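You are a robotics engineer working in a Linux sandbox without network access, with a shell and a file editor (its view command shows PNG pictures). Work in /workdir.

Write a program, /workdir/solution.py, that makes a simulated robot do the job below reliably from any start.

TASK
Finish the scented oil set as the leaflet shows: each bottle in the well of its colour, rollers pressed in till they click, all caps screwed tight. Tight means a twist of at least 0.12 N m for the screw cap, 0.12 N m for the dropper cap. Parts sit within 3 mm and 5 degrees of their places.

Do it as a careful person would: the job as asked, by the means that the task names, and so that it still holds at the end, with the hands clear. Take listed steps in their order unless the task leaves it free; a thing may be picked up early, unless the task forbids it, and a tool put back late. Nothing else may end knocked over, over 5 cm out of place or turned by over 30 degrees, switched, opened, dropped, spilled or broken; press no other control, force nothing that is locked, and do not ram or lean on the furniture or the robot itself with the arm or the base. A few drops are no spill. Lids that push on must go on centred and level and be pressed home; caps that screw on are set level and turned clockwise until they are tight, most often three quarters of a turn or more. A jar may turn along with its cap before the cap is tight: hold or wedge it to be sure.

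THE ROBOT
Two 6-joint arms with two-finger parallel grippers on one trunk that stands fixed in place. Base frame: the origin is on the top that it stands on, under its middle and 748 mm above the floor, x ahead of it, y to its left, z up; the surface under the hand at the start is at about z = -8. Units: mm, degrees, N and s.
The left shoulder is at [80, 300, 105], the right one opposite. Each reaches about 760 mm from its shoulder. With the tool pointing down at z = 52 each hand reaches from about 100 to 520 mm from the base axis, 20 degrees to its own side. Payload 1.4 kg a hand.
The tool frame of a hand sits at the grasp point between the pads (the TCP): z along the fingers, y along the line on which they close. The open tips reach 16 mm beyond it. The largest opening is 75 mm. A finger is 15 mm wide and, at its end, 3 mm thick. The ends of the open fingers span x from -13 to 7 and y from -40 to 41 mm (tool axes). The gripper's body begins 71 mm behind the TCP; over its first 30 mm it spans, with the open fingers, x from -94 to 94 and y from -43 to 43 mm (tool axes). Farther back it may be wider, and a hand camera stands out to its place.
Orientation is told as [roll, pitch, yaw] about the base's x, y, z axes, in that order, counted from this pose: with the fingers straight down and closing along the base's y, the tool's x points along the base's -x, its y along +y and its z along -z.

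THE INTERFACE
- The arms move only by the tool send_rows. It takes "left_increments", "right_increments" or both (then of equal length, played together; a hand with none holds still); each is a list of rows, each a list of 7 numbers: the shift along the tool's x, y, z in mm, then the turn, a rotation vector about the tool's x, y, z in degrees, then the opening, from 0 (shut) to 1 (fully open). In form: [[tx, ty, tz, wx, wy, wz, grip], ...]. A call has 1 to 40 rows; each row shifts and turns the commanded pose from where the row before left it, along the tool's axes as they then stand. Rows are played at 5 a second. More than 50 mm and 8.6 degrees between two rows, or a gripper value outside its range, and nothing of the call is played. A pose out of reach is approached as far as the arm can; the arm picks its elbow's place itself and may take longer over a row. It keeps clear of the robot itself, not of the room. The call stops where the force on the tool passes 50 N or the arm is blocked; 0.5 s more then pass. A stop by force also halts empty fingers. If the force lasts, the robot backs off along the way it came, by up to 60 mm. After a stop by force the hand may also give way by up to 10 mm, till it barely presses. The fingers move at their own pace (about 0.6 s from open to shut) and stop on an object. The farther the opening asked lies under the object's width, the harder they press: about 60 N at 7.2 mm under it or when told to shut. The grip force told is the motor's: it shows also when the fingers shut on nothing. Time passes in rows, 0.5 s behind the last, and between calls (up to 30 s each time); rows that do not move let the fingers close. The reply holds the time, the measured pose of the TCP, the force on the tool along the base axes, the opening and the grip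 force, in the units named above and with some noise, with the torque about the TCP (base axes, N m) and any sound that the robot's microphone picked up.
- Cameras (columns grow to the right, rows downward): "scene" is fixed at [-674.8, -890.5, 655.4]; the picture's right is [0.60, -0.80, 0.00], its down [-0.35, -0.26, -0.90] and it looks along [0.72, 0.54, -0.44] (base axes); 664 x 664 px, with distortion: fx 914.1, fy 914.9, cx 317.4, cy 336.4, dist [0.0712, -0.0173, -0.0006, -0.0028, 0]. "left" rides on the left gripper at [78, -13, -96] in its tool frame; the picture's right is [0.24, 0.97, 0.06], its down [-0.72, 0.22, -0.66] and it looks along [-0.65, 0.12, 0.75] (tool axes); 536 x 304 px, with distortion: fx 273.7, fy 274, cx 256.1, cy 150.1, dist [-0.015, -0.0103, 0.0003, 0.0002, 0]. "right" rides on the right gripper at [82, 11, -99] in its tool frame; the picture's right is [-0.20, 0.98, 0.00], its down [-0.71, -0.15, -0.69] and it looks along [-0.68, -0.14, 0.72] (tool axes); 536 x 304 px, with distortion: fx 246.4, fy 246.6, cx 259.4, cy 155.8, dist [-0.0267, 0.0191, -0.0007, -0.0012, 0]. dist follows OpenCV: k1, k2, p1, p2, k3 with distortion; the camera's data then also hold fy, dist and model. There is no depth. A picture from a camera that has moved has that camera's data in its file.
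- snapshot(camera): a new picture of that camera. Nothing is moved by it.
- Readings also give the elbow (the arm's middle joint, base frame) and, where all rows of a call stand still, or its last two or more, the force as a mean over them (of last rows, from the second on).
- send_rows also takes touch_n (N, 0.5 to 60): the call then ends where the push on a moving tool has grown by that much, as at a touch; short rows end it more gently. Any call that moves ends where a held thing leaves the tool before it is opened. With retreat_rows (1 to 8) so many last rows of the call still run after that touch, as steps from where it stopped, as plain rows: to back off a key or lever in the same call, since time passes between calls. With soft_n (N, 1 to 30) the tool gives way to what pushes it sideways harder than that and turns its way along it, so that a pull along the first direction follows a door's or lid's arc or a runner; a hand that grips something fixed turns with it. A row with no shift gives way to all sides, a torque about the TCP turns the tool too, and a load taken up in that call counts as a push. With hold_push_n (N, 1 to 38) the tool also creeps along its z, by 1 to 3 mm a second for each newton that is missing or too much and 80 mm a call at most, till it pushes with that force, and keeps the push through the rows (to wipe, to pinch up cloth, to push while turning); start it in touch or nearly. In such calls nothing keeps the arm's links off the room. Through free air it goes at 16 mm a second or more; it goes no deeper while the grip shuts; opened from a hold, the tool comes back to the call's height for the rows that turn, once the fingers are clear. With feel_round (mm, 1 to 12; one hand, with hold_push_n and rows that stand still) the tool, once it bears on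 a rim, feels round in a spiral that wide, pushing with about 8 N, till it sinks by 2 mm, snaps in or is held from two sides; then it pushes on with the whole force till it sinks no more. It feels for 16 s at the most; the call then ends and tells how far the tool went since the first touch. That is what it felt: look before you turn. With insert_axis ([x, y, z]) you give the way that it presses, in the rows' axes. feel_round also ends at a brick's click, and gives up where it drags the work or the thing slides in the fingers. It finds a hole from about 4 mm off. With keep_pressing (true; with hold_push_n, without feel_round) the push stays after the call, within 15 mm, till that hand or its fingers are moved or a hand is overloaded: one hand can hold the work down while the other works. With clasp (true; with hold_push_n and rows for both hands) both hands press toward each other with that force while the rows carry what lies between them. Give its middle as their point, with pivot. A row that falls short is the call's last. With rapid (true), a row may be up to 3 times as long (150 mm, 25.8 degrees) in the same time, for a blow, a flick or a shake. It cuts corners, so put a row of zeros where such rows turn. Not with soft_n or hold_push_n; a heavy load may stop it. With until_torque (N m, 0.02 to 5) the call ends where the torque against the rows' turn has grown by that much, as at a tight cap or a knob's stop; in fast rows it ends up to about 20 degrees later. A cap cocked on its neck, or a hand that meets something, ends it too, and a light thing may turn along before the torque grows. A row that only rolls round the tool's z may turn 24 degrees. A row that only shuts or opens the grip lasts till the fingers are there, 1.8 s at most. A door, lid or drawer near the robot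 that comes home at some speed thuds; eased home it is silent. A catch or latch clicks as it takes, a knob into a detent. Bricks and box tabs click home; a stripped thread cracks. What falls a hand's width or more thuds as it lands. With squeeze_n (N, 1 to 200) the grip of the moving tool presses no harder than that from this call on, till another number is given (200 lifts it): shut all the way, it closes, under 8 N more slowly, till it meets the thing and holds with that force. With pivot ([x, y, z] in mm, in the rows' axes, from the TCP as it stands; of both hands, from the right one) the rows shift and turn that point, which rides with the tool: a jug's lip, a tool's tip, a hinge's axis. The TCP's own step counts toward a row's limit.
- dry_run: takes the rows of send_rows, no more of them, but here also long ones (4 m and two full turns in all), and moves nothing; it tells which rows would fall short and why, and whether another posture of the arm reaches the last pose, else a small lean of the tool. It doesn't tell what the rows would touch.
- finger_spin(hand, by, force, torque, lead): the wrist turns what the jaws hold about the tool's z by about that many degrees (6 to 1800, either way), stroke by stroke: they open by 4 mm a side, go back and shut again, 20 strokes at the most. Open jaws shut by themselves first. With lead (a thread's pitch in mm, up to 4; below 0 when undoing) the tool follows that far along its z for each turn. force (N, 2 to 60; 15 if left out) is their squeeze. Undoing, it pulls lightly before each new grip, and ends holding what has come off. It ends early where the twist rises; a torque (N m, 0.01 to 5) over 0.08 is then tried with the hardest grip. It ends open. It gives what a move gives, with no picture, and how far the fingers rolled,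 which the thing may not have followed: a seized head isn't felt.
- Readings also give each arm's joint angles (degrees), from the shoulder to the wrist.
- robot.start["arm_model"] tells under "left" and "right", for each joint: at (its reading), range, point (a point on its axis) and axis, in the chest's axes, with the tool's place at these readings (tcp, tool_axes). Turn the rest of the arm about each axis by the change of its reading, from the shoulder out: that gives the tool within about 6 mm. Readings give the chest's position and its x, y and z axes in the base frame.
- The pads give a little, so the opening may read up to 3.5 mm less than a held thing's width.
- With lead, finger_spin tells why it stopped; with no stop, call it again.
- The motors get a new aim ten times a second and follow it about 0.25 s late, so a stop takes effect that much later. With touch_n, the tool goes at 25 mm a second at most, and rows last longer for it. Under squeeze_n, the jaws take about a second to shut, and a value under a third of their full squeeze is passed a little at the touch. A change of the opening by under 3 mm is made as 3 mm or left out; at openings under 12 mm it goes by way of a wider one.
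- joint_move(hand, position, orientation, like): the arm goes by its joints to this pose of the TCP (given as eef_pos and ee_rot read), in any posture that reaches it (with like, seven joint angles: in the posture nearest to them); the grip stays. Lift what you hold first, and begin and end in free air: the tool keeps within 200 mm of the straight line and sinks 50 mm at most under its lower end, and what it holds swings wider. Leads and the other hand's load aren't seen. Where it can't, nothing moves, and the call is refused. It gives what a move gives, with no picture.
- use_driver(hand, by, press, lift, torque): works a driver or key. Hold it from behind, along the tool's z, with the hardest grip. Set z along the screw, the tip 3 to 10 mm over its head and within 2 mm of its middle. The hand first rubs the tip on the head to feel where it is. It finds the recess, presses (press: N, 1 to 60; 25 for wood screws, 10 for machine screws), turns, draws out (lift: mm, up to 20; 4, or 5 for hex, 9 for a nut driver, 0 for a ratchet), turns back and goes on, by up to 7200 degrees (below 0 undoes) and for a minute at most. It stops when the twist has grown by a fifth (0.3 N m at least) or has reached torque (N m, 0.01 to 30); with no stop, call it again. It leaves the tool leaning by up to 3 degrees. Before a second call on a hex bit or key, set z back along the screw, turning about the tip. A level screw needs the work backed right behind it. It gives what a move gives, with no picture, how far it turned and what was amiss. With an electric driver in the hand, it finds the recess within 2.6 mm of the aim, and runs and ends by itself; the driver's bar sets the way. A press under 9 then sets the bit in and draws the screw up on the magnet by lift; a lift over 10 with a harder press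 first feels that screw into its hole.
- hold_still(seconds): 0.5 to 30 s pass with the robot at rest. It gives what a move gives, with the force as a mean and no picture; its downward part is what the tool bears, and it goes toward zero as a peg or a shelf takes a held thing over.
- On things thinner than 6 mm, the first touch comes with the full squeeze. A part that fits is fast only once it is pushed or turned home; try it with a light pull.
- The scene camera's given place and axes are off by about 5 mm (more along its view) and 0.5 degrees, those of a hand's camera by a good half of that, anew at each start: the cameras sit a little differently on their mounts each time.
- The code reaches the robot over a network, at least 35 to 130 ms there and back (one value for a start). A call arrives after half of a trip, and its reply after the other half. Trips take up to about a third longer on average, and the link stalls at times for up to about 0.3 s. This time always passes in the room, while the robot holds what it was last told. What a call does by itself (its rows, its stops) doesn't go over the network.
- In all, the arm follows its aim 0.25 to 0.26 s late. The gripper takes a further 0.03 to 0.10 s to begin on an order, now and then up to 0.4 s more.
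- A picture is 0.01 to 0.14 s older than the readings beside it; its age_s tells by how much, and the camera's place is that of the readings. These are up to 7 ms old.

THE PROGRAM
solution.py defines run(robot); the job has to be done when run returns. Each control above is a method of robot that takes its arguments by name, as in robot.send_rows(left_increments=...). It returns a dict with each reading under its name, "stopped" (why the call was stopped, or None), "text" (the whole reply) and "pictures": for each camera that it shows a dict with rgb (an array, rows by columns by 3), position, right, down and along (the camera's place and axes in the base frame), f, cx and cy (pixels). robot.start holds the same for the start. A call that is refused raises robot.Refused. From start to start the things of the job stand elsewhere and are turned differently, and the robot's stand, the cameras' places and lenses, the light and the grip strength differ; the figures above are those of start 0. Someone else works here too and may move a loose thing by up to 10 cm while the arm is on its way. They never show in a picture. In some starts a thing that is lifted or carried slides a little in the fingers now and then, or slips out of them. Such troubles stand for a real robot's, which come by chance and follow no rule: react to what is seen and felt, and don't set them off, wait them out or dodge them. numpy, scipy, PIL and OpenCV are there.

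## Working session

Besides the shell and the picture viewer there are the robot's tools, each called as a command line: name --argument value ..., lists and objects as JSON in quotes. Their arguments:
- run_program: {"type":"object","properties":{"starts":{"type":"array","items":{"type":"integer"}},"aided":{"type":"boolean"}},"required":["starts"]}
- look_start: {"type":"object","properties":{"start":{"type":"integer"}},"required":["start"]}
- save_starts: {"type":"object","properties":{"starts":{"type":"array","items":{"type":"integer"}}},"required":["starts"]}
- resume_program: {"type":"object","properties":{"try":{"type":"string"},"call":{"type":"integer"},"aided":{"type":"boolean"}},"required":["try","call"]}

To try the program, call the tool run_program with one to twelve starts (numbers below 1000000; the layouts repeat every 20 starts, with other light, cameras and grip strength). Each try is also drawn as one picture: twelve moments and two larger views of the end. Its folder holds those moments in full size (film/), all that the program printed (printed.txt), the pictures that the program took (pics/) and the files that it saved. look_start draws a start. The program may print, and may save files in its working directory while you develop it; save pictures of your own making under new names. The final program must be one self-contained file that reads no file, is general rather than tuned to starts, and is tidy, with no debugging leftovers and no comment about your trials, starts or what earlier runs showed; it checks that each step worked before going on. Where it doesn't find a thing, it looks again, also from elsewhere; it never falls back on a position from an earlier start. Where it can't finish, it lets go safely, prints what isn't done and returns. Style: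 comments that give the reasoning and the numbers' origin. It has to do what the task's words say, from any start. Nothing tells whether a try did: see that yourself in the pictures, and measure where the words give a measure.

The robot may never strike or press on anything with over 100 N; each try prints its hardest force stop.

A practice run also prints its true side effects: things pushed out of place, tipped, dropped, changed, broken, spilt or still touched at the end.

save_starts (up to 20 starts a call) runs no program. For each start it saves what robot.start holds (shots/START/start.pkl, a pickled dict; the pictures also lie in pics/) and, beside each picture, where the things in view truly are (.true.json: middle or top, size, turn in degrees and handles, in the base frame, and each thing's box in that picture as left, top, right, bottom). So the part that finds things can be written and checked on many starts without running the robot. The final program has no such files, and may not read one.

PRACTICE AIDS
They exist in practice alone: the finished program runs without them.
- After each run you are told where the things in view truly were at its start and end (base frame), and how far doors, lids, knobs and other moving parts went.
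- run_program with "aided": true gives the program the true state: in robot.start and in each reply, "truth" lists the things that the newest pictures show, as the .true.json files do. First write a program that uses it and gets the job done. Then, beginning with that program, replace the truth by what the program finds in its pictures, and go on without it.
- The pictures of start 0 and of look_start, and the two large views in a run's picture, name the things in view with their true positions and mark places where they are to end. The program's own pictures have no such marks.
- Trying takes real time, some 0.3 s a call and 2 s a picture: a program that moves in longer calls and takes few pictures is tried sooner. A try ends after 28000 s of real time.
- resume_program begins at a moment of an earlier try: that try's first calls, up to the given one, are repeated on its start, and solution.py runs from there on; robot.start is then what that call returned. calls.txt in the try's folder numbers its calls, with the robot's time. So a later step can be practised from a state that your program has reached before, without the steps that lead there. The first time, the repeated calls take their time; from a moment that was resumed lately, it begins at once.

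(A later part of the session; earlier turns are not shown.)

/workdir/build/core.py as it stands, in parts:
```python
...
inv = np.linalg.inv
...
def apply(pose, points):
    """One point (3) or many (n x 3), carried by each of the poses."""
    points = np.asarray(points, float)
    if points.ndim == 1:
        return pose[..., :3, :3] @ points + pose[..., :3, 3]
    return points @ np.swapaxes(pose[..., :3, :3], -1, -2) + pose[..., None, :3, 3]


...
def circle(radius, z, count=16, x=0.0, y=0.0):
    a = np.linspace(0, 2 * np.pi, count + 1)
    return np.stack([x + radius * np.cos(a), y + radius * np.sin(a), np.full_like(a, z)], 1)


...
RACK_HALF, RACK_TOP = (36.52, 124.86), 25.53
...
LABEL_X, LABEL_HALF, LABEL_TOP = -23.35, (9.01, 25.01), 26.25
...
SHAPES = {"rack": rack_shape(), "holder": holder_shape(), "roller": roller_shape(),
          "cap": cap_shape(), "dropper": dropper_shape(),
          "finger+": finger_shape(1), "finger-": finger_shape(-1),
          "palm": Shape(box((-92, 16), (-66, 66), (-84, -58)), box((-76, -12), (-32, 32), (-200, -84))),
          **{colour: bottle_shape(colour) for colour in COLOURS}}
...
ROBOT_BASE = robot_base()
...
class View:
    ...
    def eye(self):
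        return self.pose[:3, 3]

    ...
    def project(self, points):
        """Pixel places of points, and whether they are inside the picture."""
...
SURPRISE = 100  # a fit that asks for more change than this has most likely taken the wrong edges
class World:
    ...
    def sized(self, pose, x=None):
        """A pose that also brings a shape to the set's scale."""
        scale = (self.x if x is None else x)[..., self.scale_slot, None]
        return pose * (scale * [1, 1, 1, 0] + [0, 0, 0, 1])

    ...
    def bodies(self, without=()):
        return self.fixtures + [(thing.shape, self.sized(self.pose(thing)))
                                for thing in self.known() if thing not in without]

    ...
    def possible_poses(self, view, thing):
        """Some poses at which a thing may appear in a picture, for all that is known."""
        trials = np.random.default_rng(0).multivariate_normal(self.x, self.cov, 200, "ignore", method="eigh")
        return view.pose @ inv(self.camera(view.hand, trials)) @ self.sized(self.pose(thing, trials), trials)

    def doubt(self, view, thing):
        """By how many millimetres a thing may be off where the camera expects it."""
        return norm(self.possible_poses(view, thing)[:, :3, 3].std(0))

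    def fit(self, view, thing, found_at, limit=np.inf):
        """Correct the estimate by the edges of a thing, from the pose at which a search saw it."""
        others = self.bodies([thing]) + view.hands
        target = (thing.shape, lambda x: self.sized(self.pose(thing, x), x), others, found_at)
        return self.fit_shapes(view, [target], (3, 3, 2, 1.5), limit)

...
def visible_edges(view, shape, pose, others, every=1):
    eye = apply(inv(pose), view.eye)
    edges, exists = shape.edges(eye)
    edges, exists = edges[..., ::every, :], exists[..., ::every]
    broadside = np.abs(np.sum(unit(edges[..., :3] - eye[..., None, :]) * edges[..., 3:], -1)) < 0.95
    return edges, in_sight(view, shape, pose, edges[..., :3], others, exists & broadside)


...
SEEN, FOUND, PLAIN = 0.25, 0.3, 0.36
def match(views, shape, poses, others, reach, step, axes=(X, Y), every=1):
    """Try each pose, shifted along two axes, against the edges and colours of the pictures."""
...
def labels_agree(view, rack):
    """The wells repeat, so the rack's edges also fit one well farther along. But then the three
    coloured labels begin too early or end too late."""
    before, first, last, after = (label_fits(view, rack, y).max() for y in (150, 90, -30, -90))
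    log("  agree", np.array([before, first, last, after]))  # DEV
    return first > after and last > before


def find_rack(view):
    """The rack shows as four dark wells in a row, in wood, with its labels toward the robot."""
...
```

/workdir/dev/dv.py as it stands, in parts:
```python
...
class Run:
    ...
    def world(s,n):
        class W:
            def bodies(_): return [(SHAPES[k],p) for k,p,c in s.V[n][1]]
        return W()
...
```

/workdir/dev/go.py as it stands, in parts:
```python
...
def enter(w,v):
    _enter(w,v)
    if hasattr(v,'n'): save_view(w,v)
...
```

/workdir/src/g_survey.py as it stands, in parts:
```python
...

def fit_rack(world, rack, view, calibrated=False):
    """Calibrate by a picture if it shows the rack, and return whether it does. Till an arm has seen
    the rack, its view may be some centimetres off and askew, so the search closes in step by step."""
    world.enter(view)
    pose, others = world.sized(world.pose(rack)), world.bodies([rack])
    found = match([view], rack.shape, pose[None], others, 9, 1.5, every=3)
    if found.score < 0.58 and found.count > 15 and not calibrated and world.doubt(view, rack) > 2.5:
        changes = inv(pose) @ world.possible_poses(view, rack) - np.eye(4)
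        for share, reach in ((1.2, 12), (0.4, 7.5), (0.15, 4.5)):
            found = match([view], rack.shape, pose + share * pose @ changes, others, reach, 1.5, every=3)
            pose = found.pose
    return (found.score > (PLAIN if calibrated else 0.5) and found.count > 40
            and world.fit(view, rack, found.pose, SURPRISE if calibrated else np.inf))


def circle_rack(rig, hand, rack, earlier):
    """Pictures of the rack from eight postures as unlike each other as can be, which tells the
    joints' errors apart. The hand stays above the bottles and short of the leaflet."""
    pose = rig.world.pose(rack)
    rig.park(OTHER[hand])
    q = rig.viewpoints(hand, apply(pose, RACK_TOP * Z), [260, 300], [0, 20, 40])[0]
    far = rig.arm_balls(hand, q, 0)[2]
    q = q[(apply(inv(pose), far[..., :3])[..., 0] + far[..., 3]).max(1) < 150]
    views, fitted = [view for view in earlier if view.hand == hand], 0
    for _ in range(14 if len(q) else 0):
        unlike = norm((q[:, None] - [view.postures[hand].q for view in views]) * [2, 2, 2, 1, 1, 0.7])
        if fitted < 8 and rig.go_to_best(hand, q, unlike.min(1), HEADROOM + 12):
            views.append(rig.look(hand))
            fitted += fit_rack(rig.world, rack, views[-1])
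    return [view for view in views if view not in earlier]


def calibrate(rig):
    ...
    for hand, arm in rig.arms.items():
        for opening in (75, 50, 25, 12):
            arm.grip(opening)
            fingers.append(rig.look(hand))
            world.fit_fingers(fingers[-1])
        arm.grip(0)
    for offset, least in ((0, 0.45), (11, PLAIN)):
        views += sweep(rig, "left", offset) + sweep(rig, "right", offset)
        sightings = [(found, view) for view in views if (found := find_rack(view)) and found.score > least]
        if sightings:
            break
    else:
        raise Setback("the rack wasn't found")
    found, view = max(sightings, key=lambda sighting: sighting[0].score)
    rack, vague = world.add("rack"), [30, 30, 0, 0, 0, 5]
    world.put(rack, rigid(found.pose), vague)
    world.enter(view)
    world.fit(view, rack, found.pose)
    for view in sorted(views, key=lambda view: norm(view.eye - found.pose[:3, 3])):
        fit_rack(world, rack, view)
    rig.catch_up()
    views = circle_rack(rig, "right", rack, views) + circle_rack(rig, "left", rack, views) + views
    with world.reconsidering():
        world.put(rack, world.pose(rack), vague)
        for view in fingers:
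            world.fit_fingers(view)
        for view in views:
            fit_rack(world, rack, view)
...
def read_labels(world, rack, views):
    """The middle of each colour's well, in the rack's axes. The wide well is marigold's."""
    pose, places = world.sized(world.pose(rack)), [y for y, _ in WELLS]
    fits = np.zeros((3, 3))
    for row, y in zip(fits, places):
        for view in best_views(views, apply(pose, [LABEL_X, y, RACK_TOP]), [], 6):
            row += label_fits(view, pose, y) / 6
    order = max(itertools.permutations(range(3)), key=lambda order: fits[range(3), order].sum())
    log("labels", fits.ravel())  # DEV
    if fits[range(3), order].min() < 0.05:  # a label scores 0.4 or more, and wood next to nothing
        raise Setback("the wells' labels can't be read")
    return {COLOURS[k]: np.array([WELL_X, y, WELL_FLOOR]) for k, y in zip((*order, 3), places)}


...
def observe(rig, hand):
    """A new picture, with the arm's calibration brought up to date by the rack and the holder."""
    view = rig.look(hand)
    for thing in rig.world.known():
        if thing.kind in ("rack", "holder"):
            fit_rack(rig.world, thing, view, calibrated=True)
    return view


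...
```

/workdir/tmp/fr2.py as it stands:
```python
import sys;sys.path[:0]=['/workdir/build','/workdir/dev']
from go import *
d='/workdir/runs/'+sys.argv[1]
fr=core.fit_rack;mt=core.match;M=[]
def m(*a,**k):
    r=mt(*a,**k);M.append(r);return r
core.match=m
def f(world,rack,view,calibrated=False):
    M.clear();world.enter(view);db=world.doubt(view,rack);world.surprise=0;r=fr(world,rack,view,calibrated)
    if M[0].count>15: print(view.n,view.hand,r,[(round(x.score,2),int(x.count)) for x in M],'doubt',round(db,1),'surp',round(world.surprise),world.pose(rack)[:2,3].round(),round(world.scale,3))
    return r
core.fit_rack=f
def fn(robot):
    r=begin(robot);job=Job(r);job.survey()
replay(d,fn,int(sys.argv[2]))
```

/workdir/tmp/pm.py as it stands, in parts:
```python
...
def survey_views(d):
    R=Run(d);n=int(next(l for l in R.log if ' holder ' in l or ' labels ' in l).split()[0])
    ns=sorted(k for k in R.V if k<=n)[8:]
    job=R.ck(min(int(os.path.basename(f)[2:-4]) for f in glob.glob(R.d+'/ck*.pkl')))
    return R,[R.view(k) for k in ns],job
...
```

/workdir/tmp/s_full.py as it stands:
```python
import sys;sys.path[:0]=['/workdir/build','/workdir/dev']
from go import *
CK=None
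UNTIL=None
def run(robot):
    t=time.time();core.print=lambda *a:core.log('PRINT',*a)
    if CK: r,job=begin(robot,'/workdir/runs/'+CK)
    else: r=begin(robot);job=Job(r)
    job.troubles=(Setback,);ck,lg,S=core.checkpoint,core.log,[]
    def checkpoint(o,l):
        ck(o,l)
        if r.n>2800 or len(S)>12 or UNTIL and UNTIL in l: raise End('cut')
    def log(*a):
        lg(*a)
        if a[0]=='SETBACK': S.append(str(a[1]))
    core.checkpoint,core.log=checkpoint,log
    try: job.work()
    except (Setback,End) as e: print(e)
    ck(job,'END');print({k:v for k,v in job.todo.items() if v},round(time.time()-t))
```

```bash
cd /workdir && sed -n 200,490p src/d_world.py
```

```text
        self.cov[np.ix_(thing.slot, thing.slot)] = root @ root.T

    def lose(self, thing):
        if thing.anchor is not None:
            thing.last_seen = self.middle(thing) * [1, 1, 0]
        thing.anchor = thing.carrier = None

    def pin(self, thing):
        """Measure all else from this thing, by taking its pose as exact."""
        shared = self.cov[:, thing.slot]
        self.cov -= shared @ np.linalg.pinv(shared[thing.slot], 1e-9) @ shared.T

    @contextlib.contextmanager
    def reconsidering(self):
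        """To go over the same pictures again, now from close to the answer: the estimate is
        doubted as at first, and at the end its head start is taken out of the result."""
        count = len(self.usual)
        head_start = (self.x[:count] - self.usual) / (self.first_doubt + 1e-12)
        self.cov[:count] = self.cov[:, :count] = 0
        self.cov[:count, :count] = np.diag(self.first_doubt)
        yield
        self.x -= self.cov[:, :count] @ head_start

    def known(self):
        return [thing for thing in self.things if thing.anchor is not None]

    def set_posture(self, hand, posture):
        """Take an arm's new readings. The farther it went, the less of its slack is known."""
        old, self.postures[hand] = self.postures.get(hand, posture), posture
        slot = self.slots[hand]["slack"]
        kept = np.exp(-np.abs(posture.q - old.q).max() / 15) * np.where(posture.way == old.way, 1, 0.8)
        self.x[slot] *= kept
        self.cov[slot] *= kept[:, None]
        self.cov[:, slot] *= kept
        self.cov[slot, slot] += (1 - kept ** 2) * np.square(ARM_ERRORS["slack"][1])

    def joint_errors(self, hand, q, way, x):
        term = {name: x[..., slot] for name, slot in self.slots[hand].items()}
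        return term["zero"] + term["slack"] + term["sag"] * weight_torques(hand, q) - term["play"] * way

    def registration(self, hand):
        """The readings are registered to the table: whatever the joints' errors, the TCP is right
        on average over the work area. Returns how each term of the estimate nudges the tool for that."""
        offsets = np.stack(grid([-45, 45], [-55, 55], [-35, 35]), 1)
        q = joints_for(hand, WORK_AREA[hand] @ shift(*offsets.T) @ DOWN)
        errors = self.joint_errors(hand, q, 0, np.eye(len(self.x))[:, None])
        by_joints = np.einsum("tpj,pjk->tpk", errors, levers(hand, q, 0 * Z) * RAD)
        by_nudge = apply(nudge(np.eye(6)), offsets) - offsets
        nudges = -by_joints.reshape(len(self.x), -1) @ np.linalg.pinv(by_nudge.reshape(6, -1))
        nudges[self.slots[hand]["slack"]], nudges[self.slots[hand]["registration"]] = 0, np.eye(6)
        return nudges

    def true_joints(self, hand, q, x):
        """The joints make that nudge in one linear, slightly damped step, of 8 degrees at most.
        Near the shoulder this is far from a rigid move."""
        change, frames = x[..., :len(self.usual)] @ self.registrations[hand], links(hand, q)
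        (origins, axes), tcp = joint_axes(frames), frames[-1][..., :3, 3]
        moved = apply(WORK_AREA[hand] @ nudge(change) @ inv(WORK_AREA[hand]), tcp) - tcp
        wanted = np.concatenate(np.broadcast_arrays(moved / 1000 / RAD, change[..., 3:]), -1)
        effects = np.nan_to_num(np.concatenate([np.cross(axes, tcp[..., None, :] - origins) / 1000, axes], -1))
        normal = effects @ np.swapaxes(effects, -1, -2) + 0.007 ** 2 * np.eye(6)
        step = np.linalg.solve(normal, effects @ wanted[..., None])[..., 0]
        step /= np.maximum(np.abs(step).max(-1, keepdims=True) / 8, 1)
        return q + step + self.joint_errors(hand, q, self.postures[hand].way, x)

    def frames(self, hand, q=None, x=None):
        """Where the links truly are, at these readings or at the present ones."""
        q, x = self.postures[hand].q if q is None else q, self.x if x is None else x
        stand = shift(z=x[..., self.stand_slot[0]])
        return [stand @ frame for frame in links(hand, self.true_joints(hand, q, x))]

    def tool(self, hand, x=None):
        return self.frames(hand, x=x)[-1]

    def joints(self, hand, tool):
        """The readings at which the tool is truly at this pose; NaN where there are none."""
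        true = joints_for(hand, shift(z=-self.x[self.stand_slot[0]]) @ tool)
        q = true - self.x[self.slots[hand]["zero"]]
        unsettled = np.array(joint_room(q) > -25)
        for _ in range(12):
            left = true[unsettled] - self.true_joints(hand, q[unsettled], self.x)
            q[unsettled] += left
            unsettled[unsettled] = norm(left) > 0.01
            if not unsettled.any():
                break
        q[unsettled] = np.nan
        return q

    def mount(self, hand, x=None):
        return self.mounts[hand] @ nudge((self.x if x is None else x)[..., self.slots[hand]["mount"]])

    def camera(self, hand, x=None):
        return self.tool(hand, x=x) @ self.mount(hand, x)

    def own_pose(self, thing, x=None):
        return thing.anchor @ nudge((self.x if x is None else x)[..., thing.slot])

    def pose(self, thing, x=None):
        pose = self.own_pose(thing, x)
        return self.tool(thing.carrier, x=x) @ pose if thing.carrier else pose

    def middle(self, thing):
        return apply(self.sized(self.pose(thing)), MIDDLE[thing.kind] * Z)

    def sized(self, pose, x=None):
        """A pose that also brings a shape to the set's scale."""
        scale = (self.x if x is None else x)[..., self.scale_slot, None]
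        return pose * (scale * [1, 1, 1, 0] + [0, 0, 0, 1])

    def gripper(self, hand, x=None):
        """Shapes and poses of two fingers and the rest of the gripper."""
        tool, half = self.tool(hand, x=x), self.postures[hand].width / 2
        return [(SHAPES["finger+"], tool @ shift(y=half)), (SHAPES["finger-"], tool @ shift(y=-half)),
                (SHAPES["palm"], tool)]

    def bodies(self, without=()):
        return self.fixtures + [(thing.shape, self.sized(self.pose(thing)))
                                for thing in self.known() if thing not in without]

    def enter(self, view):
        """Go to the moment of a picture."""
        for hand, posture in view.postures.items():
            self.set_posture(hand, posture)
        view.pose = self.camera(view.hand)
        view.hands = self.gripper("left") + self.gripper("right")

    def possible_poses(self, view, thing):
        """Some poses at which a thing may appear in a picture, for all that is known."""
        trials = np.random.default_rng(0).multivariate_normal(self.x, self.cov, 200, "ignore", method="eigh")
        return view.pose @ inv(self.camera(view.hand, trials)) @ self.sized(self.pose(thing, trials), trials)

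    def doubt(self, view, thing):
        """By how many millimetres a thing may be off where the camera expects it."""
        return norm(self.possible_poses(view, thing)[:, :3, 3].std(0))

    def fit(self, view, thing, found_at, limit=np.inf):
        """Correct the estimate by the edges of a thing, from the pose at which a search saw it."""
        others = self.bodies([thing]) + view.hands
        target = (thing.shape, lambda x: self.sized(self.pose(thing, x), x), others, found_at)
        return self.fit_shapes(view, [target], (3, 3, 2, 1.5), limit)

    def fit_fingers(self, view, hand=None):
        """Its own fingers show how a camera sits on the hand; those of the other hand tie the
        two arms together."""
        self.enter(view)
        hand, reach, limit = (hand, 3, SURPRISE) if hand else (view.hand, 12, np.inf)
        parts, targets = self.gripper(hand), []
        view.hands = self.gripper(OTHER[hand])
        for k in (0, 1):
            (shape, pose), others = parts[k], [parts[1 - k], parts[2], *self.bodies()]
            found = match([view], shape, pose[None], others, reach, 0.5, view.pose[:3, :2].T)
            log("  finger", found.score, int(found.count), (found.pose - pose)[:3, 3])  # DEV
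            if found.score > 0.3:
                targets.append((shape, lambda x, k=k: self.gripper(hand, x)[k][1], others + view.hands, found.pose))
        return bool(targets) and self.fit_shapes(view, targets, (4, 4, 3, 2, 1.5), limit)

    def fit_shapes(self, view, targets, reaches, limit):
        """The filter's update, repeated with ever less reach for the edges. It is dropped if it
        moves the estimate by more than a limit, in squared standard deviations."""
        prior, count = self.x.copy(), len(self.x)
        step = 1e-3 * np.sqrt(np.abs(np.diag(self.cov))) + 1e-9
        trials = prior + np.vstack([np.zeros(count), np.diag(step)])
        to_camera = inv(self.camera(view.hand, trials))
        changes = [to_camera @ place(trials) for _, place, _, _ in targets]
        changes = [(c[1:, :3] - c[0, :3]).reshape(count, 12) / step[:, None] for c in changes]
        for round_, reach in enumerate(reaches):
            normal, pull = np.zeros((count, count)), np.zeros(count)
            for (shape, place, others, found_at), change in zip(targets, changes):
                slopes, offsets, clear, noise = self.edge_rows(view, shape, place(self.x), others, change,
                                                               reach, None if round_ else found_at)
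                if found_at is None or round_:
                    clear = clear / (1 + (offsets / (0.4 * reach)) ** 2) ** 2
                # Neighbouring edge points share their errors: all of a thing's count as 25 at most.
                weights = clear / noise ** 2 * min(0.5, 25 / (clear.sum() + 1e-6))
                normal += slopes.T @ (weights[:, None] * slopes)
                pull += slopes.T @ (weights * offsets)
            cov = np.linalg.solve(np.eye(count) + self.cov @ normal, self.cov)
            pull += normal @ (self.x - prior)
            self.x = prior + cov @ pull
            view.pose = self.camera(view.hand)
        self.surprise = (self.x - prior) @ (pull - normal @ (self.x - prior))  # DEV
        likely = (self.x - prior) @ (pull - normal @ (self.x - prior)) < limit
        if not likely: log("  REJECT", self.surprise)  # DEV
        self.x, self.cov = (self.x, (cov + cov.T) / 2) if likely else (prior, self.cov)
        self.enter(view)
        return likely

    def edge_rows(self, view, shape, pose, others, change, reach, found_at):
        """For a shape's visible edge points: how each would move with the estimate, and how
        far off the picture shows it."""
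        edges, shown = visible_edges(view, shape, pose, others)
        own = edges[shown, :3]
        if len(own) < 4:
            return np.zeros((0, len(self.x))), np.zeros(0), np.zeros(0), 1.0
        uv, across = view.across(apply(pose, own), edges[shown, 3:] @ pose[:3, :3].T)
        if found_at is None:
            offsets, clear = view.find_edges(uv, across, reach)
        else:
            offsets = np.sum(across * (view.project(apply(found_at, own))[0] - uv), 1)
            clear = np.ones(len(uv))
        local = apply(inv(view.pose) @ pose, own)
        sideways = across * view.focal / local[:, 2:]
        moves = np.hstack([sideways, -np.sum(sideways * local[:, :2], 1)[:, None] / local[:, 2:]])
        lever = np.hstack([own, np.ones((len(own), 1))])
        noise = np.hypot(0.36, 0.15 * view.focal[0] / local[:, 2])  # pixels; the shapes are good to 0.15 mm
        self.last = (shown, moves, uv, across)  # DEV
        return (moves[:, :, None] * lever[:, None]).reshape(-1, 12) @ change.T, offsets, clear, noise


def hidden(eye, points, bodies, margin=1.5):
    """Whether any of the bodies lies between the eye and each point."""
    rays, covered = unit(points - eye), np.zeros(len(points), bool)
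    for shape, pose in bodies:
        centre = apply(pose, shape.bounds.centre) - eye
        passes = centre @ centre - np.maximum(rays @ centre, 0) ** 2
        near = ~covered & (passes < (1.15 * shape.bounds.radius + margin) ** 2)
        if near.any():
            back = inv(pose)
            covered[near] = shape.hides(apply(back, eye), apply(back, points[near]), margin)
    return covered


def in_sight(view, shape, pose, own, others, wanted=True):
    """Which of a shape's own points the picture shows, at one pose or at each of several."""
    eye, points = apply(inv(pose), view.eye), apply(pose, own)
    shown = wanted & view.project(points)[1]
    if shown.any():
        shown &= ~shape.hides(eye[..., None, :], own, -0.55)
        shown[shown] = ~hidden(view.eye, points[shown], others)
    return shown


def visible_edges(view, shape, pose, others, every=1):
    eye = apply(inv(pose), view.eye)
    edges, exists = shape.edges(eye)
    edges, exists = edges[..., ::every, :], exists[..., ::every]
    broadside = np.abs(np.sum(unit(edges[..., :3] - eye[..., None, :]) * edges[..., 3:], -1)) < 0.95
    return edges, in_sight(view, shape, pose, edges[..., :3], others, exists & broadside)


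def visible_spots(view, shape, pose, others, name):
    """A spot that is seen at a grazing angle blends with what is behind it. Sunk a little
    into the thing, such a spot is still inside after 3 mm toward the eye."""
    eye, sunk = apply(inv(pose), view.eye)[..., None, :], shape.spots[name] * [0.93, 0.93, 1]
    facing = ~shape.hides(eye, sunk + 3 * unit(eye - sunk), 0)
    return in_sight(view, shape, pose, shape.spots[name], others, facing)


Match = collections.namedtuple("Match", "score pose edges colour count")
# Scores for a thing where it is expected, for one that is sought, and for one that is plain to see.
SEEN, FOUND, PLAIN = 0.25, 0.3, 0.36


def match(views, shape, poses, others, reach, step, axes=(X, Y), every=1):
    """Try each pose, shifted along two axes, against the edges and colours of the pictures."""
    steps = step * np.arange(-round(reach / step), round(reach / step) + 1)
    shifts = np.stack(grid(steps, steps)).astype(np.float32)
    names = ["edges", *shape.spots]
    sums = {name: np.zeros((len(poses), shifts.shape[1])) for name in names}
    counts = {name: np.zeros((len(poses), 1)) for name in names}
    for view, name in itertools.product(views, names):
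        if name == "edges":
            edges, shown = visible_edges(view, shape, poses, others + view.hands, every)
            points = apply(poses, edges[..., :3])[shown]
            directions = (edges[..., 3:] @ np.swapaxes(poses[:, :3, :3], 1, 2))[shown]
            uv, across = view.across(points, directions)
            maps, layer = view.edge_maps, np.round(heading(across) / 22.5).astype(int) % 8
        else:
            shown = visible_spots(view, shape, poses, others + view.hands, name)
            points = apply(poses, shape.spots[name])[shown]
            uv = view.project(points)[0]
            maps, layer = view.colour(name), np.zeros(len(uv), int)
        moves = np.stack([view.project(points + axis)[0] - uv for axis in axes], -1)
        u, v = (np.clip(moves[:, k].astype(np.float32) @ shifts + (uv[:, k, None] + 0.5).astype(np.float32),
                        0, view.size[k] - 1).astype(np.int32) for k in (0, 1))
        values = maps.ravel()[(layer[:, None] * view.size[1] + v) * view.size[0] + u]
        owner = np.arange(len(poses))[:, None] == np.nonzero(shown)[0]
        sums[name] += owner.astype(np.float32) @ values / 255
        counts[name] += shown.sum(1, keepdims=True)
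    edges = sums["edges"] / (counts["edges"] + 8)  # a few points can fit by chance
    colour = np.ones_like(edges)
    for name in shape.spots:
        colour *= (sums[name] + 2.4) / (counts[name] + 3)  # what is unseen counts as 0.8
    score = edges * np.sqrt(colour)
    best = np.unravel_index(score.argmax(), score.shape)
    pose = shift(*(shifts[:, best[1]] @ np.array(axes))) @ poses[best[0]]
    return Match(score[best], pose, edges[best], colour[best], counts["edges"][best[0], 0])
```

```bash
cd /workdir && python3 - <<'E'
p='src/g_survey.py';s=open(p).read()
old=s[s.index("def fit_rack("):s.index("def circle_rack(")]
new='''def fit_rack(world, rack, view, least=0.5, limit=np.inf, wide=False):
    """Calibrate by a picture if it shows the rack, and return whether it does. Till an arm has seen
    the rack, its view may be some centimetres off and askew: a wide search closes in step by step."""
    world.enter(view)
    pose, others = world.sized(world.pose(rack)), world.bodies([rack])
    found = match([view], rack.shape, pose[None], others, 9, 1.5, every=3)
    if wide and found.count > 15 and (doubt := world.doubt(view, rack)) > 2.5:
        changes = inv(pose) @ world.possible_poses(view, rack) - np.eye(4)
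        for share, reach in ((1.2, 12), (0.4, 7.5), (0.15, 4.5)) if found.score < 0.58 else ():
            found = match([view], rack.shape, pose + share * pose @ changes, others, reach, 1.5, every=3)
            pose = found.pose
        if doubt > 7 and not labels_agree(view, found.pose):  # with less doubt, the next well is out of reach
            return False
    return found.score > least and found.count > 40 and world.fit(view, rack, found.pose, limit)


'''
s=s.replace(old,new)
s=s.replace("fitted += fit_rack(rig.world, rack, views[-1])","fitted += fit_rack(rig.world, rack, views[-1], wide=True)")
s=s.replace("""found.pose[:3, 3])):
        fit_rack(world, rack, view)""","""found.pose[:3, 3])):
        fit_rack(world, rack, view, wide=True)""")
s=s.replace("fit_rack(rig.world, thing, view, calibrated=True)","fit_rack(rig.world, thing, view, PLAIN, SURPRISE)")
s=s.replace("""        sightings = [(found, view) for view in views if (found := find_rack(view)) and found.score > least]
""","""        sightings = [(found, view) for view in views
                     if (found := find_rack(view)) and found.score > least and labels_agree(view, found.pose)]
""")
s=s.replace("a label scores 0.4 or more","a label scores 0.2 or more")
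open(p,'w').write(s)
E
grep -n "fit_rack" src/*.py dev/* tmp/s_full.py 2>/dev/null | head -20; ./build.sh
sed -i 's/def f(world,rack,view,calibrated=False):/def f(world,rack,view,*a,**k):/; s/r=fr(world,rack,view,calibrated)/r=fr(world,rack,view,*a,**k)/' tmp/fr2.py
cat dev/go.py | head -80; cat tmp/pm.py | head -50
```

```text
src/g_survey.py:22:def fit_rack(world, rack, view, least=0.5, limit=np.inf, wide=False):
src/g_survey.py:51:            fitted += fit_rack(rig.world, rack, views[-1], wide=True)
src/g_survey.py:80:        fit_rack(world, rack, view, wide=True)
src/g_survey.py:88:            fit_rack(world, rack, view)
src/g_survey.py:171:            fit_rack(rig.world, thing, view, PLAIN, SURPRISE)
"""Dev wrapper: recording, log file, checkpoints."""
import sys;sys.path[:0]=['/workdir/build','/workdir/dev']
from dv import *
import core
def begin(robot,ck=None):
    r=robot if isinstance(robot,Replay) else Rec(robot);t0=time.time();live=isinstance(r,Rec)
    f=open('log.txt' if live else '/workdir/tmp/log.txt','w')
    if live: shutil.copy('/workdir/build/core.py','core_used.txt')
    def log(*a): print(r.n,*[round(float(x),2) if isinstance(x,(float,np.floating)) else x for x in a],file=f,flush=True)
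    def checkpoint(obj,label=''):
        log('CHECKPOINT',label,'real',round(time.time()-t0),'cpu',round(time.process_time()))
        if live: pickle.dump(obj,open(f'ck{r.n}.pkl','wb'))
    core.log,core.checkpoint=log,checkpoint
    if ck is None: return r
    job=pickle.load(open(ck,'rb'));rig=job.rig if hasattr(job,'rig') else job
    rig.robot=r
    for a in rig.arms.values():
        a.robot=r
        for k,v in dict(barred=[np.full(6,999.)],at_work=False,free_droop=a.droop).items(): a.__dict__.setdefault(k,v)
        if not hasattr(a,'lead_cov'): a.aim_known=True;a.friction=FRICTION.copy();a.lead_cov=np.diag([.09]*6+[.0016]*6);a.sounds=''
    rig.__dict__.setdefault('setbacks',0);rig.__dict__.setdefault('vain',collections.defaultdict(list));job.__dict__.setdefault('carry',None);job.__dict__.setdefault('doubts',0);job.__dict__.setdefault('presses',0)
    for t in rig.world.things: t.__dict__.setdefault('mishaps',{h:[] for h in SIDE})
    if live: open('from.txt','w').write(ck)
    return r,job
_look=Rig.look
def look(s,hand):
    v=_look(s,hand);v.n=s.robot.n;flush(s);s.__dict__['_v']=None;PEND[:]=[v,s.world];return v
PEND=[]
def flush(s=None):
    pass
def save_view(w,v):
    if os.path.exists('rec.pkl'):
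        with open('views.pkl','ab') as f: pickle.dump((v.n,{k:x for k,x in v.__dict__.items() if k not in('rgb','edge_maps','tints')},[(t.kind,w.sized(w.pose(t)),t.carrier) for t in w.known()]),f)
_enter=World.enter
def enter(w,v):
    _enter(w,v)
    if hasattr(v,'n'): save_view(w,v)
def look(s,hand):
    v=_look(s,hand);v.n=s.robot.n;save_view(s.world,v);return v
Rig.look=look;World.enter=enter
import sys;sys.path[:0]=['/workdir/build','/workdir/dev']
from go import *
import re
L=pickle.load(open('/workdir/tmp/others.pkl','rb'))
def survey_views(d):
    R=Run(d);n=int(next(l for l in R.log if ' holder ' in l or ' labels ' in l).split()[0])
    ns=sorted(k for k in R.V if k<=n)[8:]
    job=R.ck(min(int(os.path.basename(f)[2:-4]) for f in glob.glob(R.d+'/ck*.pkl')))
    return R,[R.view(k) for k in ns],job
def show(m,table,lay,sc=255):
    im=cv2.cvtColor(np.clip(m*sc,0,255).astype(np.uint8),cv2.COLOR_GRAY2BGR) if m.ndim==2 else np.clip(m[...,::-1]*sc,0,255).astype(np.uint8)
    im[np.abs(table+10)<3.1]=(0,0,255)
    im=im[::-1,::-1].copy()
    for k,v in L.get(lay,{}).items():
        if 'jar' in k: cv2.circle(im,mp(v[0][1]),int(v[0][2][0]/2/CELL),(0,255,0),1)
    return im
if __name__=='__main__':
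    ims=[]
    for d in sys.argv[1:]:
        R,V,job=survey_views(d);w=job.world
        plain=table_maps(V,[],['table'])['table']
        lay=int(d.split('start')[-1])%20
        a=show(plain,w.table,lay);b=mosaic(w,V)
        cv2.putText(a,d,(4,270),0,.5,(0,255,255));ims.append(np.hstack([a,b]))
    cv2.imwrite('/workdir/tmp/a.png',np.vstack(ims))
```

```bash
cd /workdir && python3 - <<'E'
p='src/g_survey.py';s=open(p).read()
old=s[s.index("    if wide and found.count > 15"):s.index("def circle_rack(")]
new='''    if wide and found.score < 0.58 and found.count > 15 and world.doubt(view, rack) > 2.5:
        changes = inv(pose) @ world.possible_poses(view, rack) - np.eye(4)
        for share, reach in ((1.2, 12), (0.4, 7.5), (0.15, 4.5)):
            found = match([view], rack.shape, pose + share * pose @ changes, others, reach, 1.5, every=3)
            pose = found.pose
    if found.score <= least or found.count <= 40 or wide and not labels_agree(view, found.pose):
        return False
    return world.fit(view, rack, found.pose, limit)


'''
s=s.replace(old,new);open(p,'w').write(s)
E
./build.sh
cat > tmp/la2.py <<'E'
import sys;sys.path[:0]=['/workdir/tmp']
from pm import *
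LOG=[];core.log=lambda *a:LOG.append(a)
R,V,job=survey_views('/workdir/runs/038_start72');w=job.world;pose=w.sized(w.pose(job.rack));ims=[]
print(pose[:3,3])
for v in V:
    n=visible_edges(v,SHAPES['rack'],pose,v.hands+ROBOT_BASE,3)[1].sum()
    if n>40:
        ok=labels_agree(v,pose);print(v.hand,n,ok,LOG[-1][1].round(2))
        im=v.rgb[...,::-1].copy()
        for y in (90,30,-30):
            u=v.project(apply(pose,np.array([[LABEL_X,y,RACK_TOP]])))[0][0];cv2.circle(im,tuple(int(x) for x in u),3,(0,255,0) if ok else (0,0,255),1)
        ims.append(im)
ims=ims[-12:];cv2.imwrite('/workdir/tmp/a.png',np.vstack([np.hstack(ims[i:i+3]) for i in range(0,12,3)]))
E
python3 tmp/la2.py 2>&1 | tail -30; grep -i "rack" runs/038_start72/log.txt | head -5; ls runs/038_start72 | head -20
```

```text
[278.08 296.86   0.  ]
left 89 True [0.   1.   0.65 0.17]
left 100 True [0.25 0.79 0.58 0.  ]
left 57 True [0.25 0.25 0.52 0.  ]
left 103 True [0.1  1.   0.68 0.  ]
left 65 True [0.   1.   0.5  0.25]
right 82 False [0.25 0.25 0.   0.  ]
right 95 True [0.25 0.3  0.49 0.  ]
right 111 False [0. 0. 0. 0.]
right 100 True [0.25 0.64 0.42 0.  ]
right 110 False [0. 0. 0. 0.]
right 88 False [0.25 0.21 0.08 0.  ]
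right 116 False [0.7  0.65 0.3  0.  ]
right 102 False [0. 0. 0. 0.]
right 79 False [0.25 0.22 0.08 0.  ]
left 67 True [0.25 0.25 0.55 0.15]
left 62 True [0.25 0.29 0.36 0.19]
left 71 True [0.25 0.33 0.78 0.  ]
left 75 True [0.25 0.71 0.48 0.12]
left 109 True [0.   1.   0.86 0.  ]
left 76 True [0.14 0.62 0.91 0.06]
left 82 True [0.   0.95 0.79 0.04]
left 79 True [0.25 0.62 0.8  0.11]
125   track left lavender [0.51 0.54 0.9 ] 225 1 [ 0.74  0.06 -0.02  0.    0.   -0.8 ]
125   track left lavender [0.5  0.53 0.89] 224 2 [-0.04 -0.52 -0.    0.    0.   -0.54]
125   track left lavender [0.47 0.49 0.9 ] 244 1 [-0.2   0.17  0.01  0.    0.    0.01]
131   track left rose [0.54 0.57 0.89] 224 1 [ 0.76  0.93 -0.01  0.    0.    1.49]
131   track left rose [0.46 0.48 0.89] 227 5 [-0.94 -0.89  0.06  0.    0.   -0.31]
calls.txt
ck332.pkl
ck389.pkl
ck429.pkl
ck437.pkl
ck483.pkl
ck491.pkl
ck527.pkl
ck535.pkl
ck577.pkl
ck585.pkl
ck636.pkl
ck669.pkl
ck764.pkl
ck812.pkl
ck846.pkl
ck974.pkl
core_used.txt
film
film.png
```

```bash
cd /workdir && timeout 550 python3 tmp/fr2.py 051_start518 120 2>&1 | tail -70 | cut -c1-170
```

```text
30 left True [(np.float64(0.73), 53)] doubt 7.6 surp 0 [284. 156.] 1.073
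32 left False [(np.float64(0.58), 21), (np.float64(0.63), 21), (np.float64(0.63), 21), (np.float64(0.63), 21)] doubt 6.0 surp 0 [284. 156.] 1.073
36 left False [(np.float64(0.62), 30)] doubt 14.8 surp 0 [284. 156.] 1.073
28 left True [(np.float64(0.73), 93)] doubt 5.7 surp 0 [284. 156.] 1.075
26 left True [(np.float64(0.71), 81)] doubt 6.1 surp 1 [284. 154.] 1.078
66 right True [(np.float64(0.22), 116), (np.float64(0.59), 116), (np.float64(0.65), 116), (np.float64(0.68), 116)] doubt 35.1 surp 3 [284. 153.] 1.08
64 right True [(np.float64(0.69), 63)] doubt 5.2 surp 2 [285. 154.] 1.078
24 left True [(np.float64(0.62), 41)] doubt 3.7 surp 0 [285. 154.] 1.078
62 right False [(np.float64(0.63), 32)] doubt 4.3 surp 0 [285. 154.] 1.078
60 right False [(np.float64(0.54), 29), (np.float64(0.65), 28), (np.float64(0.65), 30), (np.float64(0.66), 30)] doubt 5.5 surp 0 [285. 154.] 1.078
86 right True [(np.float64(0.67), 67)] doubt 5.2 surp 1 [285. 154.] 1.08
88 right True [(np.float64(0.61), 111)] doubt 2.8 surp 2 [285. 153.] 1.079
90 right True [(np.float64(0.75), 113)] doubt 1.9 surp 0 [285. 153.] 1.079
92 right True [(np.float64(0.73), 101)] doubt 1.7 surp 0 [285. 153.] 1.079
94 right True [(np.float64(0.6), 88)] doubt 1.8 surp 1 [285. 153.] 1.079
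96 right True [(np.float64(0.75), 111)] doubt 1.5 surp 0 [285. 153.] 1.079
98 right True [(np.float64(0.71), 110)] doubt 1.4 surp 0 [285. 153.] 1.079
100 right True [(np.float64(0.71), 97)] doubt 1.4 surp 0 [285. 153.] 1.079
104 left False [(np.float64(0.65), 35)] doubt 1.8 surp 0 [285. 153.] 1.079
106 left True [(np.float64(0.61), 81)] doubt 3.7 surp 2 [285. 153.] 1.078
108 left True [(np.float64(0.59), 94)] doubt 1.5 surp 3 [284. 153.] 1.079
110 left True [(np.float64(0.59), 61)] doubt 1.3 surp 2 [284. 153.] 1.078
112 left True [(np.float64(0.55), 44)] doubt 1.4 surp 1 [284. 153.] 1.078
114 left True [(np.float64(0.73), 93)] doubt 1.1 surp 0 [284. 153.] 1.078
116 left True [(np.float64(0.7), 55)] doubt 1.2 surp 0 [284. 153.] 1.078
118 left True [(np.float64(0.57), 47)] doubt 1.0 surp 3 [284. 153.] 1.078
120 left True [(np.float64(0.67), 75)] doubt 1.1 surp 1 [284. 153.] 1.078
86 right True [(np.float64(0.56), 67)] doubt 51.1 surp 0 [284. 152.] 1.078
88 right True [(np.float64(0.56), 111)] doubt 8.8 surp 0 [285. 154.] 1.085
90 right True [(np.float64(0.71), 113)] doubt 3.4 surp 1 [285. 153.] 1.081
92 right True [(np.float64(0.72), 101)] doubt 2.3 surp 0 [285. 153.] 1.08
94 right True [(np.float64(0.64), 88)] doubt 2.3 surp 0 [284. 153.] 1.08
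96 right True [(np.float64(0.74), 111)] doubt 1.7 surp 0 [284. 153.] 1.079
98 right True [(np.float64(0.72), 110)] doubt 1.4 surp 0 [284. 153.] 1.078
100 right True [(np.float64(0.72), 97)] doubt 1.4 surp 0 [284. 153.] 1.079
104 left False [(np.float64(0.63), 35)] doubt 15.6 surp 0 [284. 153.] 1.079
106 left True [(np.float64(0.7), 82)] doubt 24.4 surp 0 [285. 153.] 1.079
108 left True [(np.float64(0.65), 94)] doubt 4.6 surp 2 [284. 153.] 1.079
110 left True [(np.float64(0.57), 61)] doubt 1.3 surp 2 [284. 153.] 1.079
112 left True [(np.float64(0.6), 42)] doubt 1.9 surp 0 [284. 153.] 1.078
114 left True [(np.float64(0.68), 93)] doubt 1.2 surp 0 [284. 153.] 1.078
116 left True [(np.float64(0.71), 55)] doubt 1.3 surp 0 [284. 153.] 1.078
118 left True [(np.float64(0.61), 48)] doubt 1.3 surp 3 [284. 153.] 1.078
120 left True [(np.float64(0.64), 75)] doubt 1.2 surp 1 [284. 153.] 1.078
24 left True [(np.float64(0.56), 43)] doubt 2.3 surp 0 [285. 153.] 1.078
26 left True [(np.float64(0.75), 82)] doubt 1.3 surp 0 [285. 153.] 1.078
28 left True [(np.float64(0.71), 93)] doubt 1.2 surp 0 [285. 153.] 1.078
30 left True [(np.float64(0.67), 53)] doubt 1.2 surp 1 [284. 153.] 1.078
32 left False [(np.float64(0.59), 21)] doubt 1.2 surp 0 [284. 153.] 1.078
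36 left False [(np.float64(0.55), 29)] doubt 1.3 surp 0 [284. 153.] 1.078
60 right False [(np.float64(0.63), 30)] doubt 3.7 surp 0 [284. 153.] 1.078
62 right False [(np.float64(0.62), 34)] doubt 2.6 surp 0 [284. 153.] 1.078
64 right True [(np.float64(0.71), 62)] doubt 2.0 surp 1 [284. 153.] 1.078
66 right True [(np.float64(0.66), 116)] doubt 1.7 surp 0 [284. 153.] 1.078
replay ended at 120 End('end')
```

View /workdir/tmp/a.png

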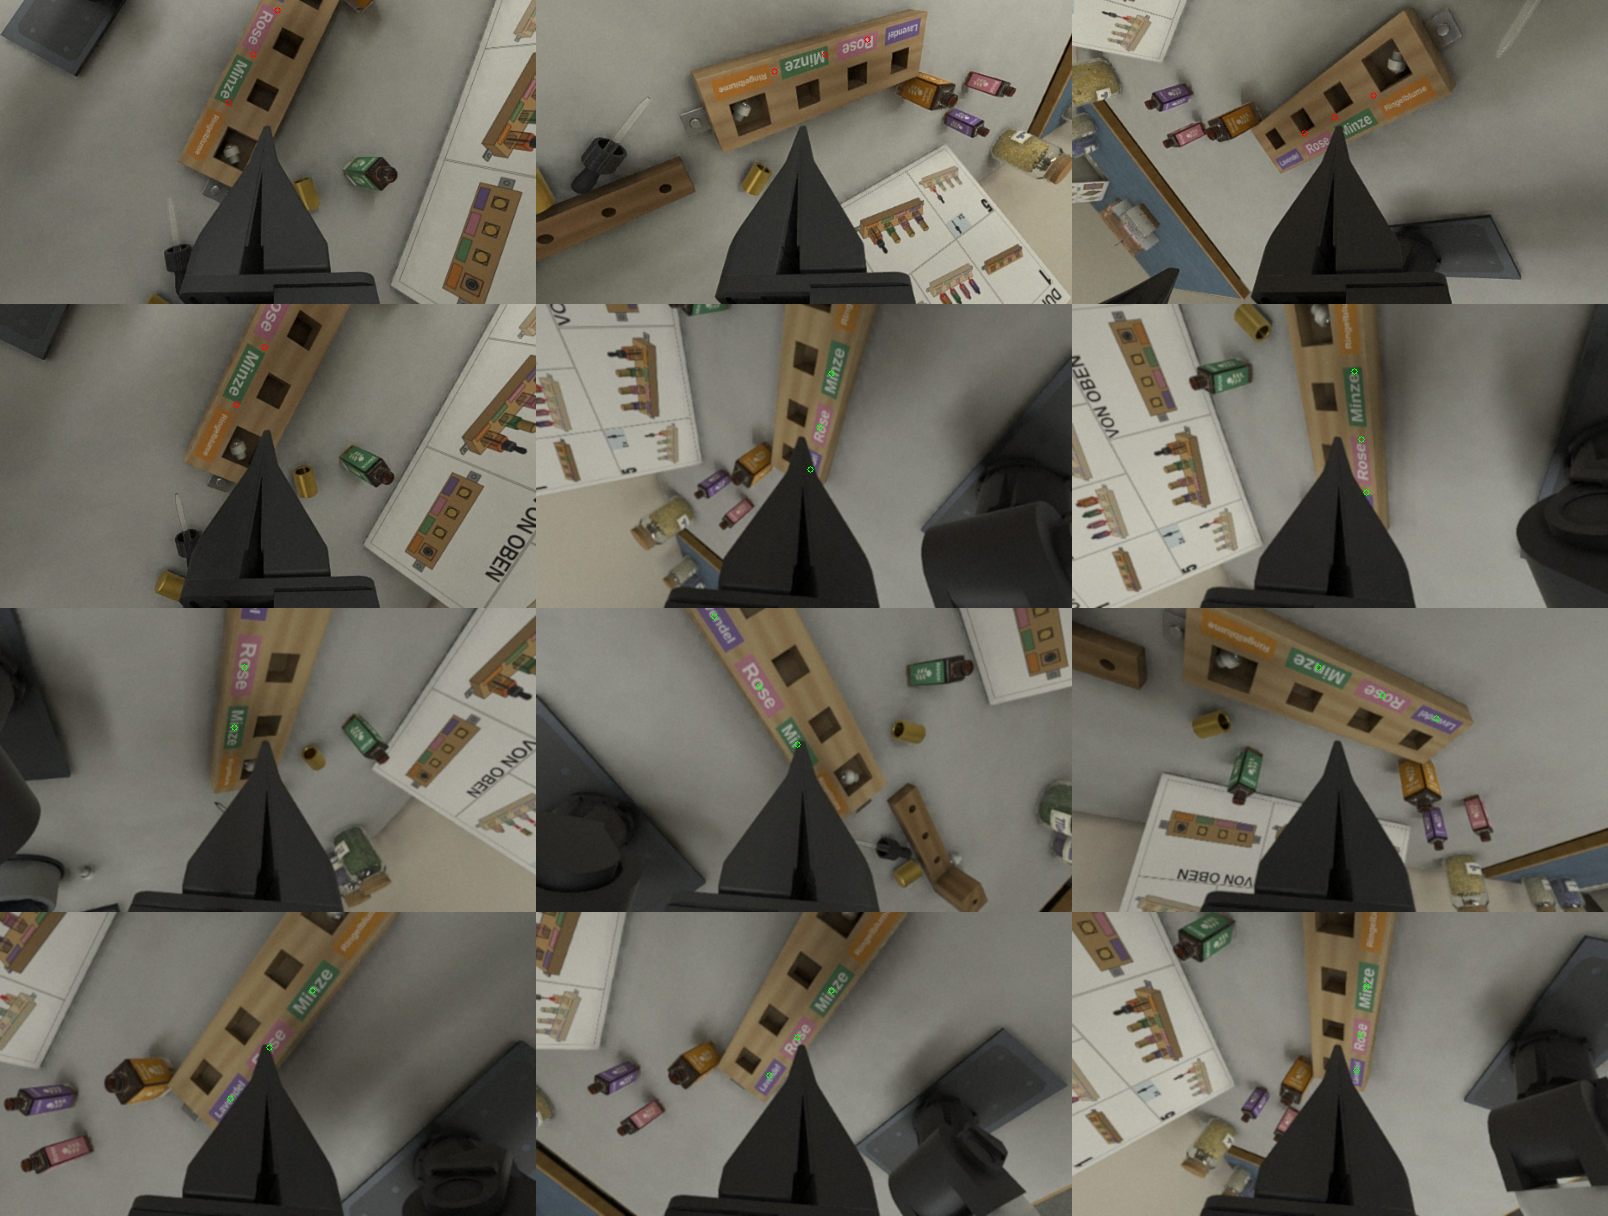

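```bash
cd /workdir && sed -n 20,40p src/g_survey.py && ls runs | grep start72; timeout 400 python3 tmp/fr2.py 038_start72 120 2>&1 | sed 's/np.float64//g' | head -40 | cut -c1-150
```

```text
def fit_rack(world, rack, view, least=0.5, limit=np.inf, wide=False):
    """Calibrate by a picture if it shows the rack, and return whether it does. Till an arm has seen
    the rack, its view may be some centimetres off and askew: a wide search closes in step by step."""
    world.enter(view)
    pose, others = world.sized(world.pose(rack)), world.bodies([rack])
    found = match([view], rack.shape, pose[None], others, 9, 1.5, every=3)
    if wide and found.score < 0.58 and found.count > 15 and world.doubt(view, rack) > 2.5:
        changes = inv(pose) @ world.possible_poses(view, rack) - np.eye(4)
        for share, reach in ((1.2, 12), (0.4, 7.5), (0.15, 4.5)):
            found = match([view], rack.shape, pose + share * pose @ changes, others, reach, 1.5, every=3)
            pose = found.pose
    if found.score <= least or found.count <= 40 or wide and not labels_agree(view, found.pose):
        return False
    return world.fit(view, rack, found.pose, limit)


def circle_rack(rig, hand, rack, earlier):
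    """Pictures of the rack from eight postures as unlike each other as can be, which tells the
    joints' errors apart. The hand stays above the bottles and short of the leaflet."""
038_start72
039_start72
36 left True [((0.76), 103)] doubt 7.3 surp 1 [279. 309.] 1.051
38 left True [((0.62), 66)] doubt 4.9 surp 5 [283. 309.] 1.047
28 left True [((0.2), 45), ((0.67), 54), ((0.69), 57), ((0.69), 58)] doubt 9.4 surp 27 [278. 299.] 1.061
40 left False [((0.6), 35)] doubt 3.2 surp 0 [278. 299.] 1.061
26 left True [((0.67), 99)] doubt 3.5 surp 0 [278. 299.] 1.061
24 left True [((0.66), 89)] doubt 3.2 surp 7 [278. 299.] 1.061
66 right True [((0.22), 82), ((0.5), 51), ((0.67), 57), ((0.71), 54)] doubt 38.4 surp 3 [278. 299.] 1.062
87 right True [((0.58), 78), ((0.68), 81), ((0.7), 78), ((0.72), 79)] doubt 6.2 surp 1 [277. 299.] 1.063
89 right True [((0.57), 108), ((0.74), 108), ((0.75), 108), ((0.77), 108)] doubt 3.5 surp 2 [277. 298.] 1.064
91 right True [((0.64), 85)] doubt 2.3 surp 1 [277. 298.] 1.064
93 right True [((0.76), 109)] doubt 2.0 surp 1 [277. 298.] 1.064
95 right True [((0.69), 74)] doubt 1.7 surp 1 [277. 298.] 1.064
97 right True [((0.64), 114)] doubt 1.7 surp 1 [277. 298.] 1.065
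99 right True [((0.73), 104)] doubt 1.8 surp 1 [277. 298.] 1.064
101 right True [((0.68), 66)] doubt 1.6 surp 11 [277. 298.] 1.066
105 left True [((0.52), 63)] doubt 2.1 surp 46 [277. 298.] 1.074
107 left False [((0.43), 63)] doubt 1.5 surp 0 [277. 298.] 1.074
109 left True [((0.56), 73)] doubt 1.5 surp 10 [277. 298.] 1.072
111 left True [((0.62), 74)] doubt 2.3 surp 6 [277. 298.] 1.072
113 left True [((0.63), 108)] doubt 1.2 surp 24 [277. 298.] 1.07
115 left True [((0.59), 73)] doubt 1.6 surp 4 [277. 298.] 1.071
117 left True [((0.58), 82)] doubt 1.1 surp 21 [277. 298.] 1.069
119 left True [((0.66), 80)] doubt 1.1 surp 19 [277. 298.] 1.068
replay ended at 120 End('end')
```

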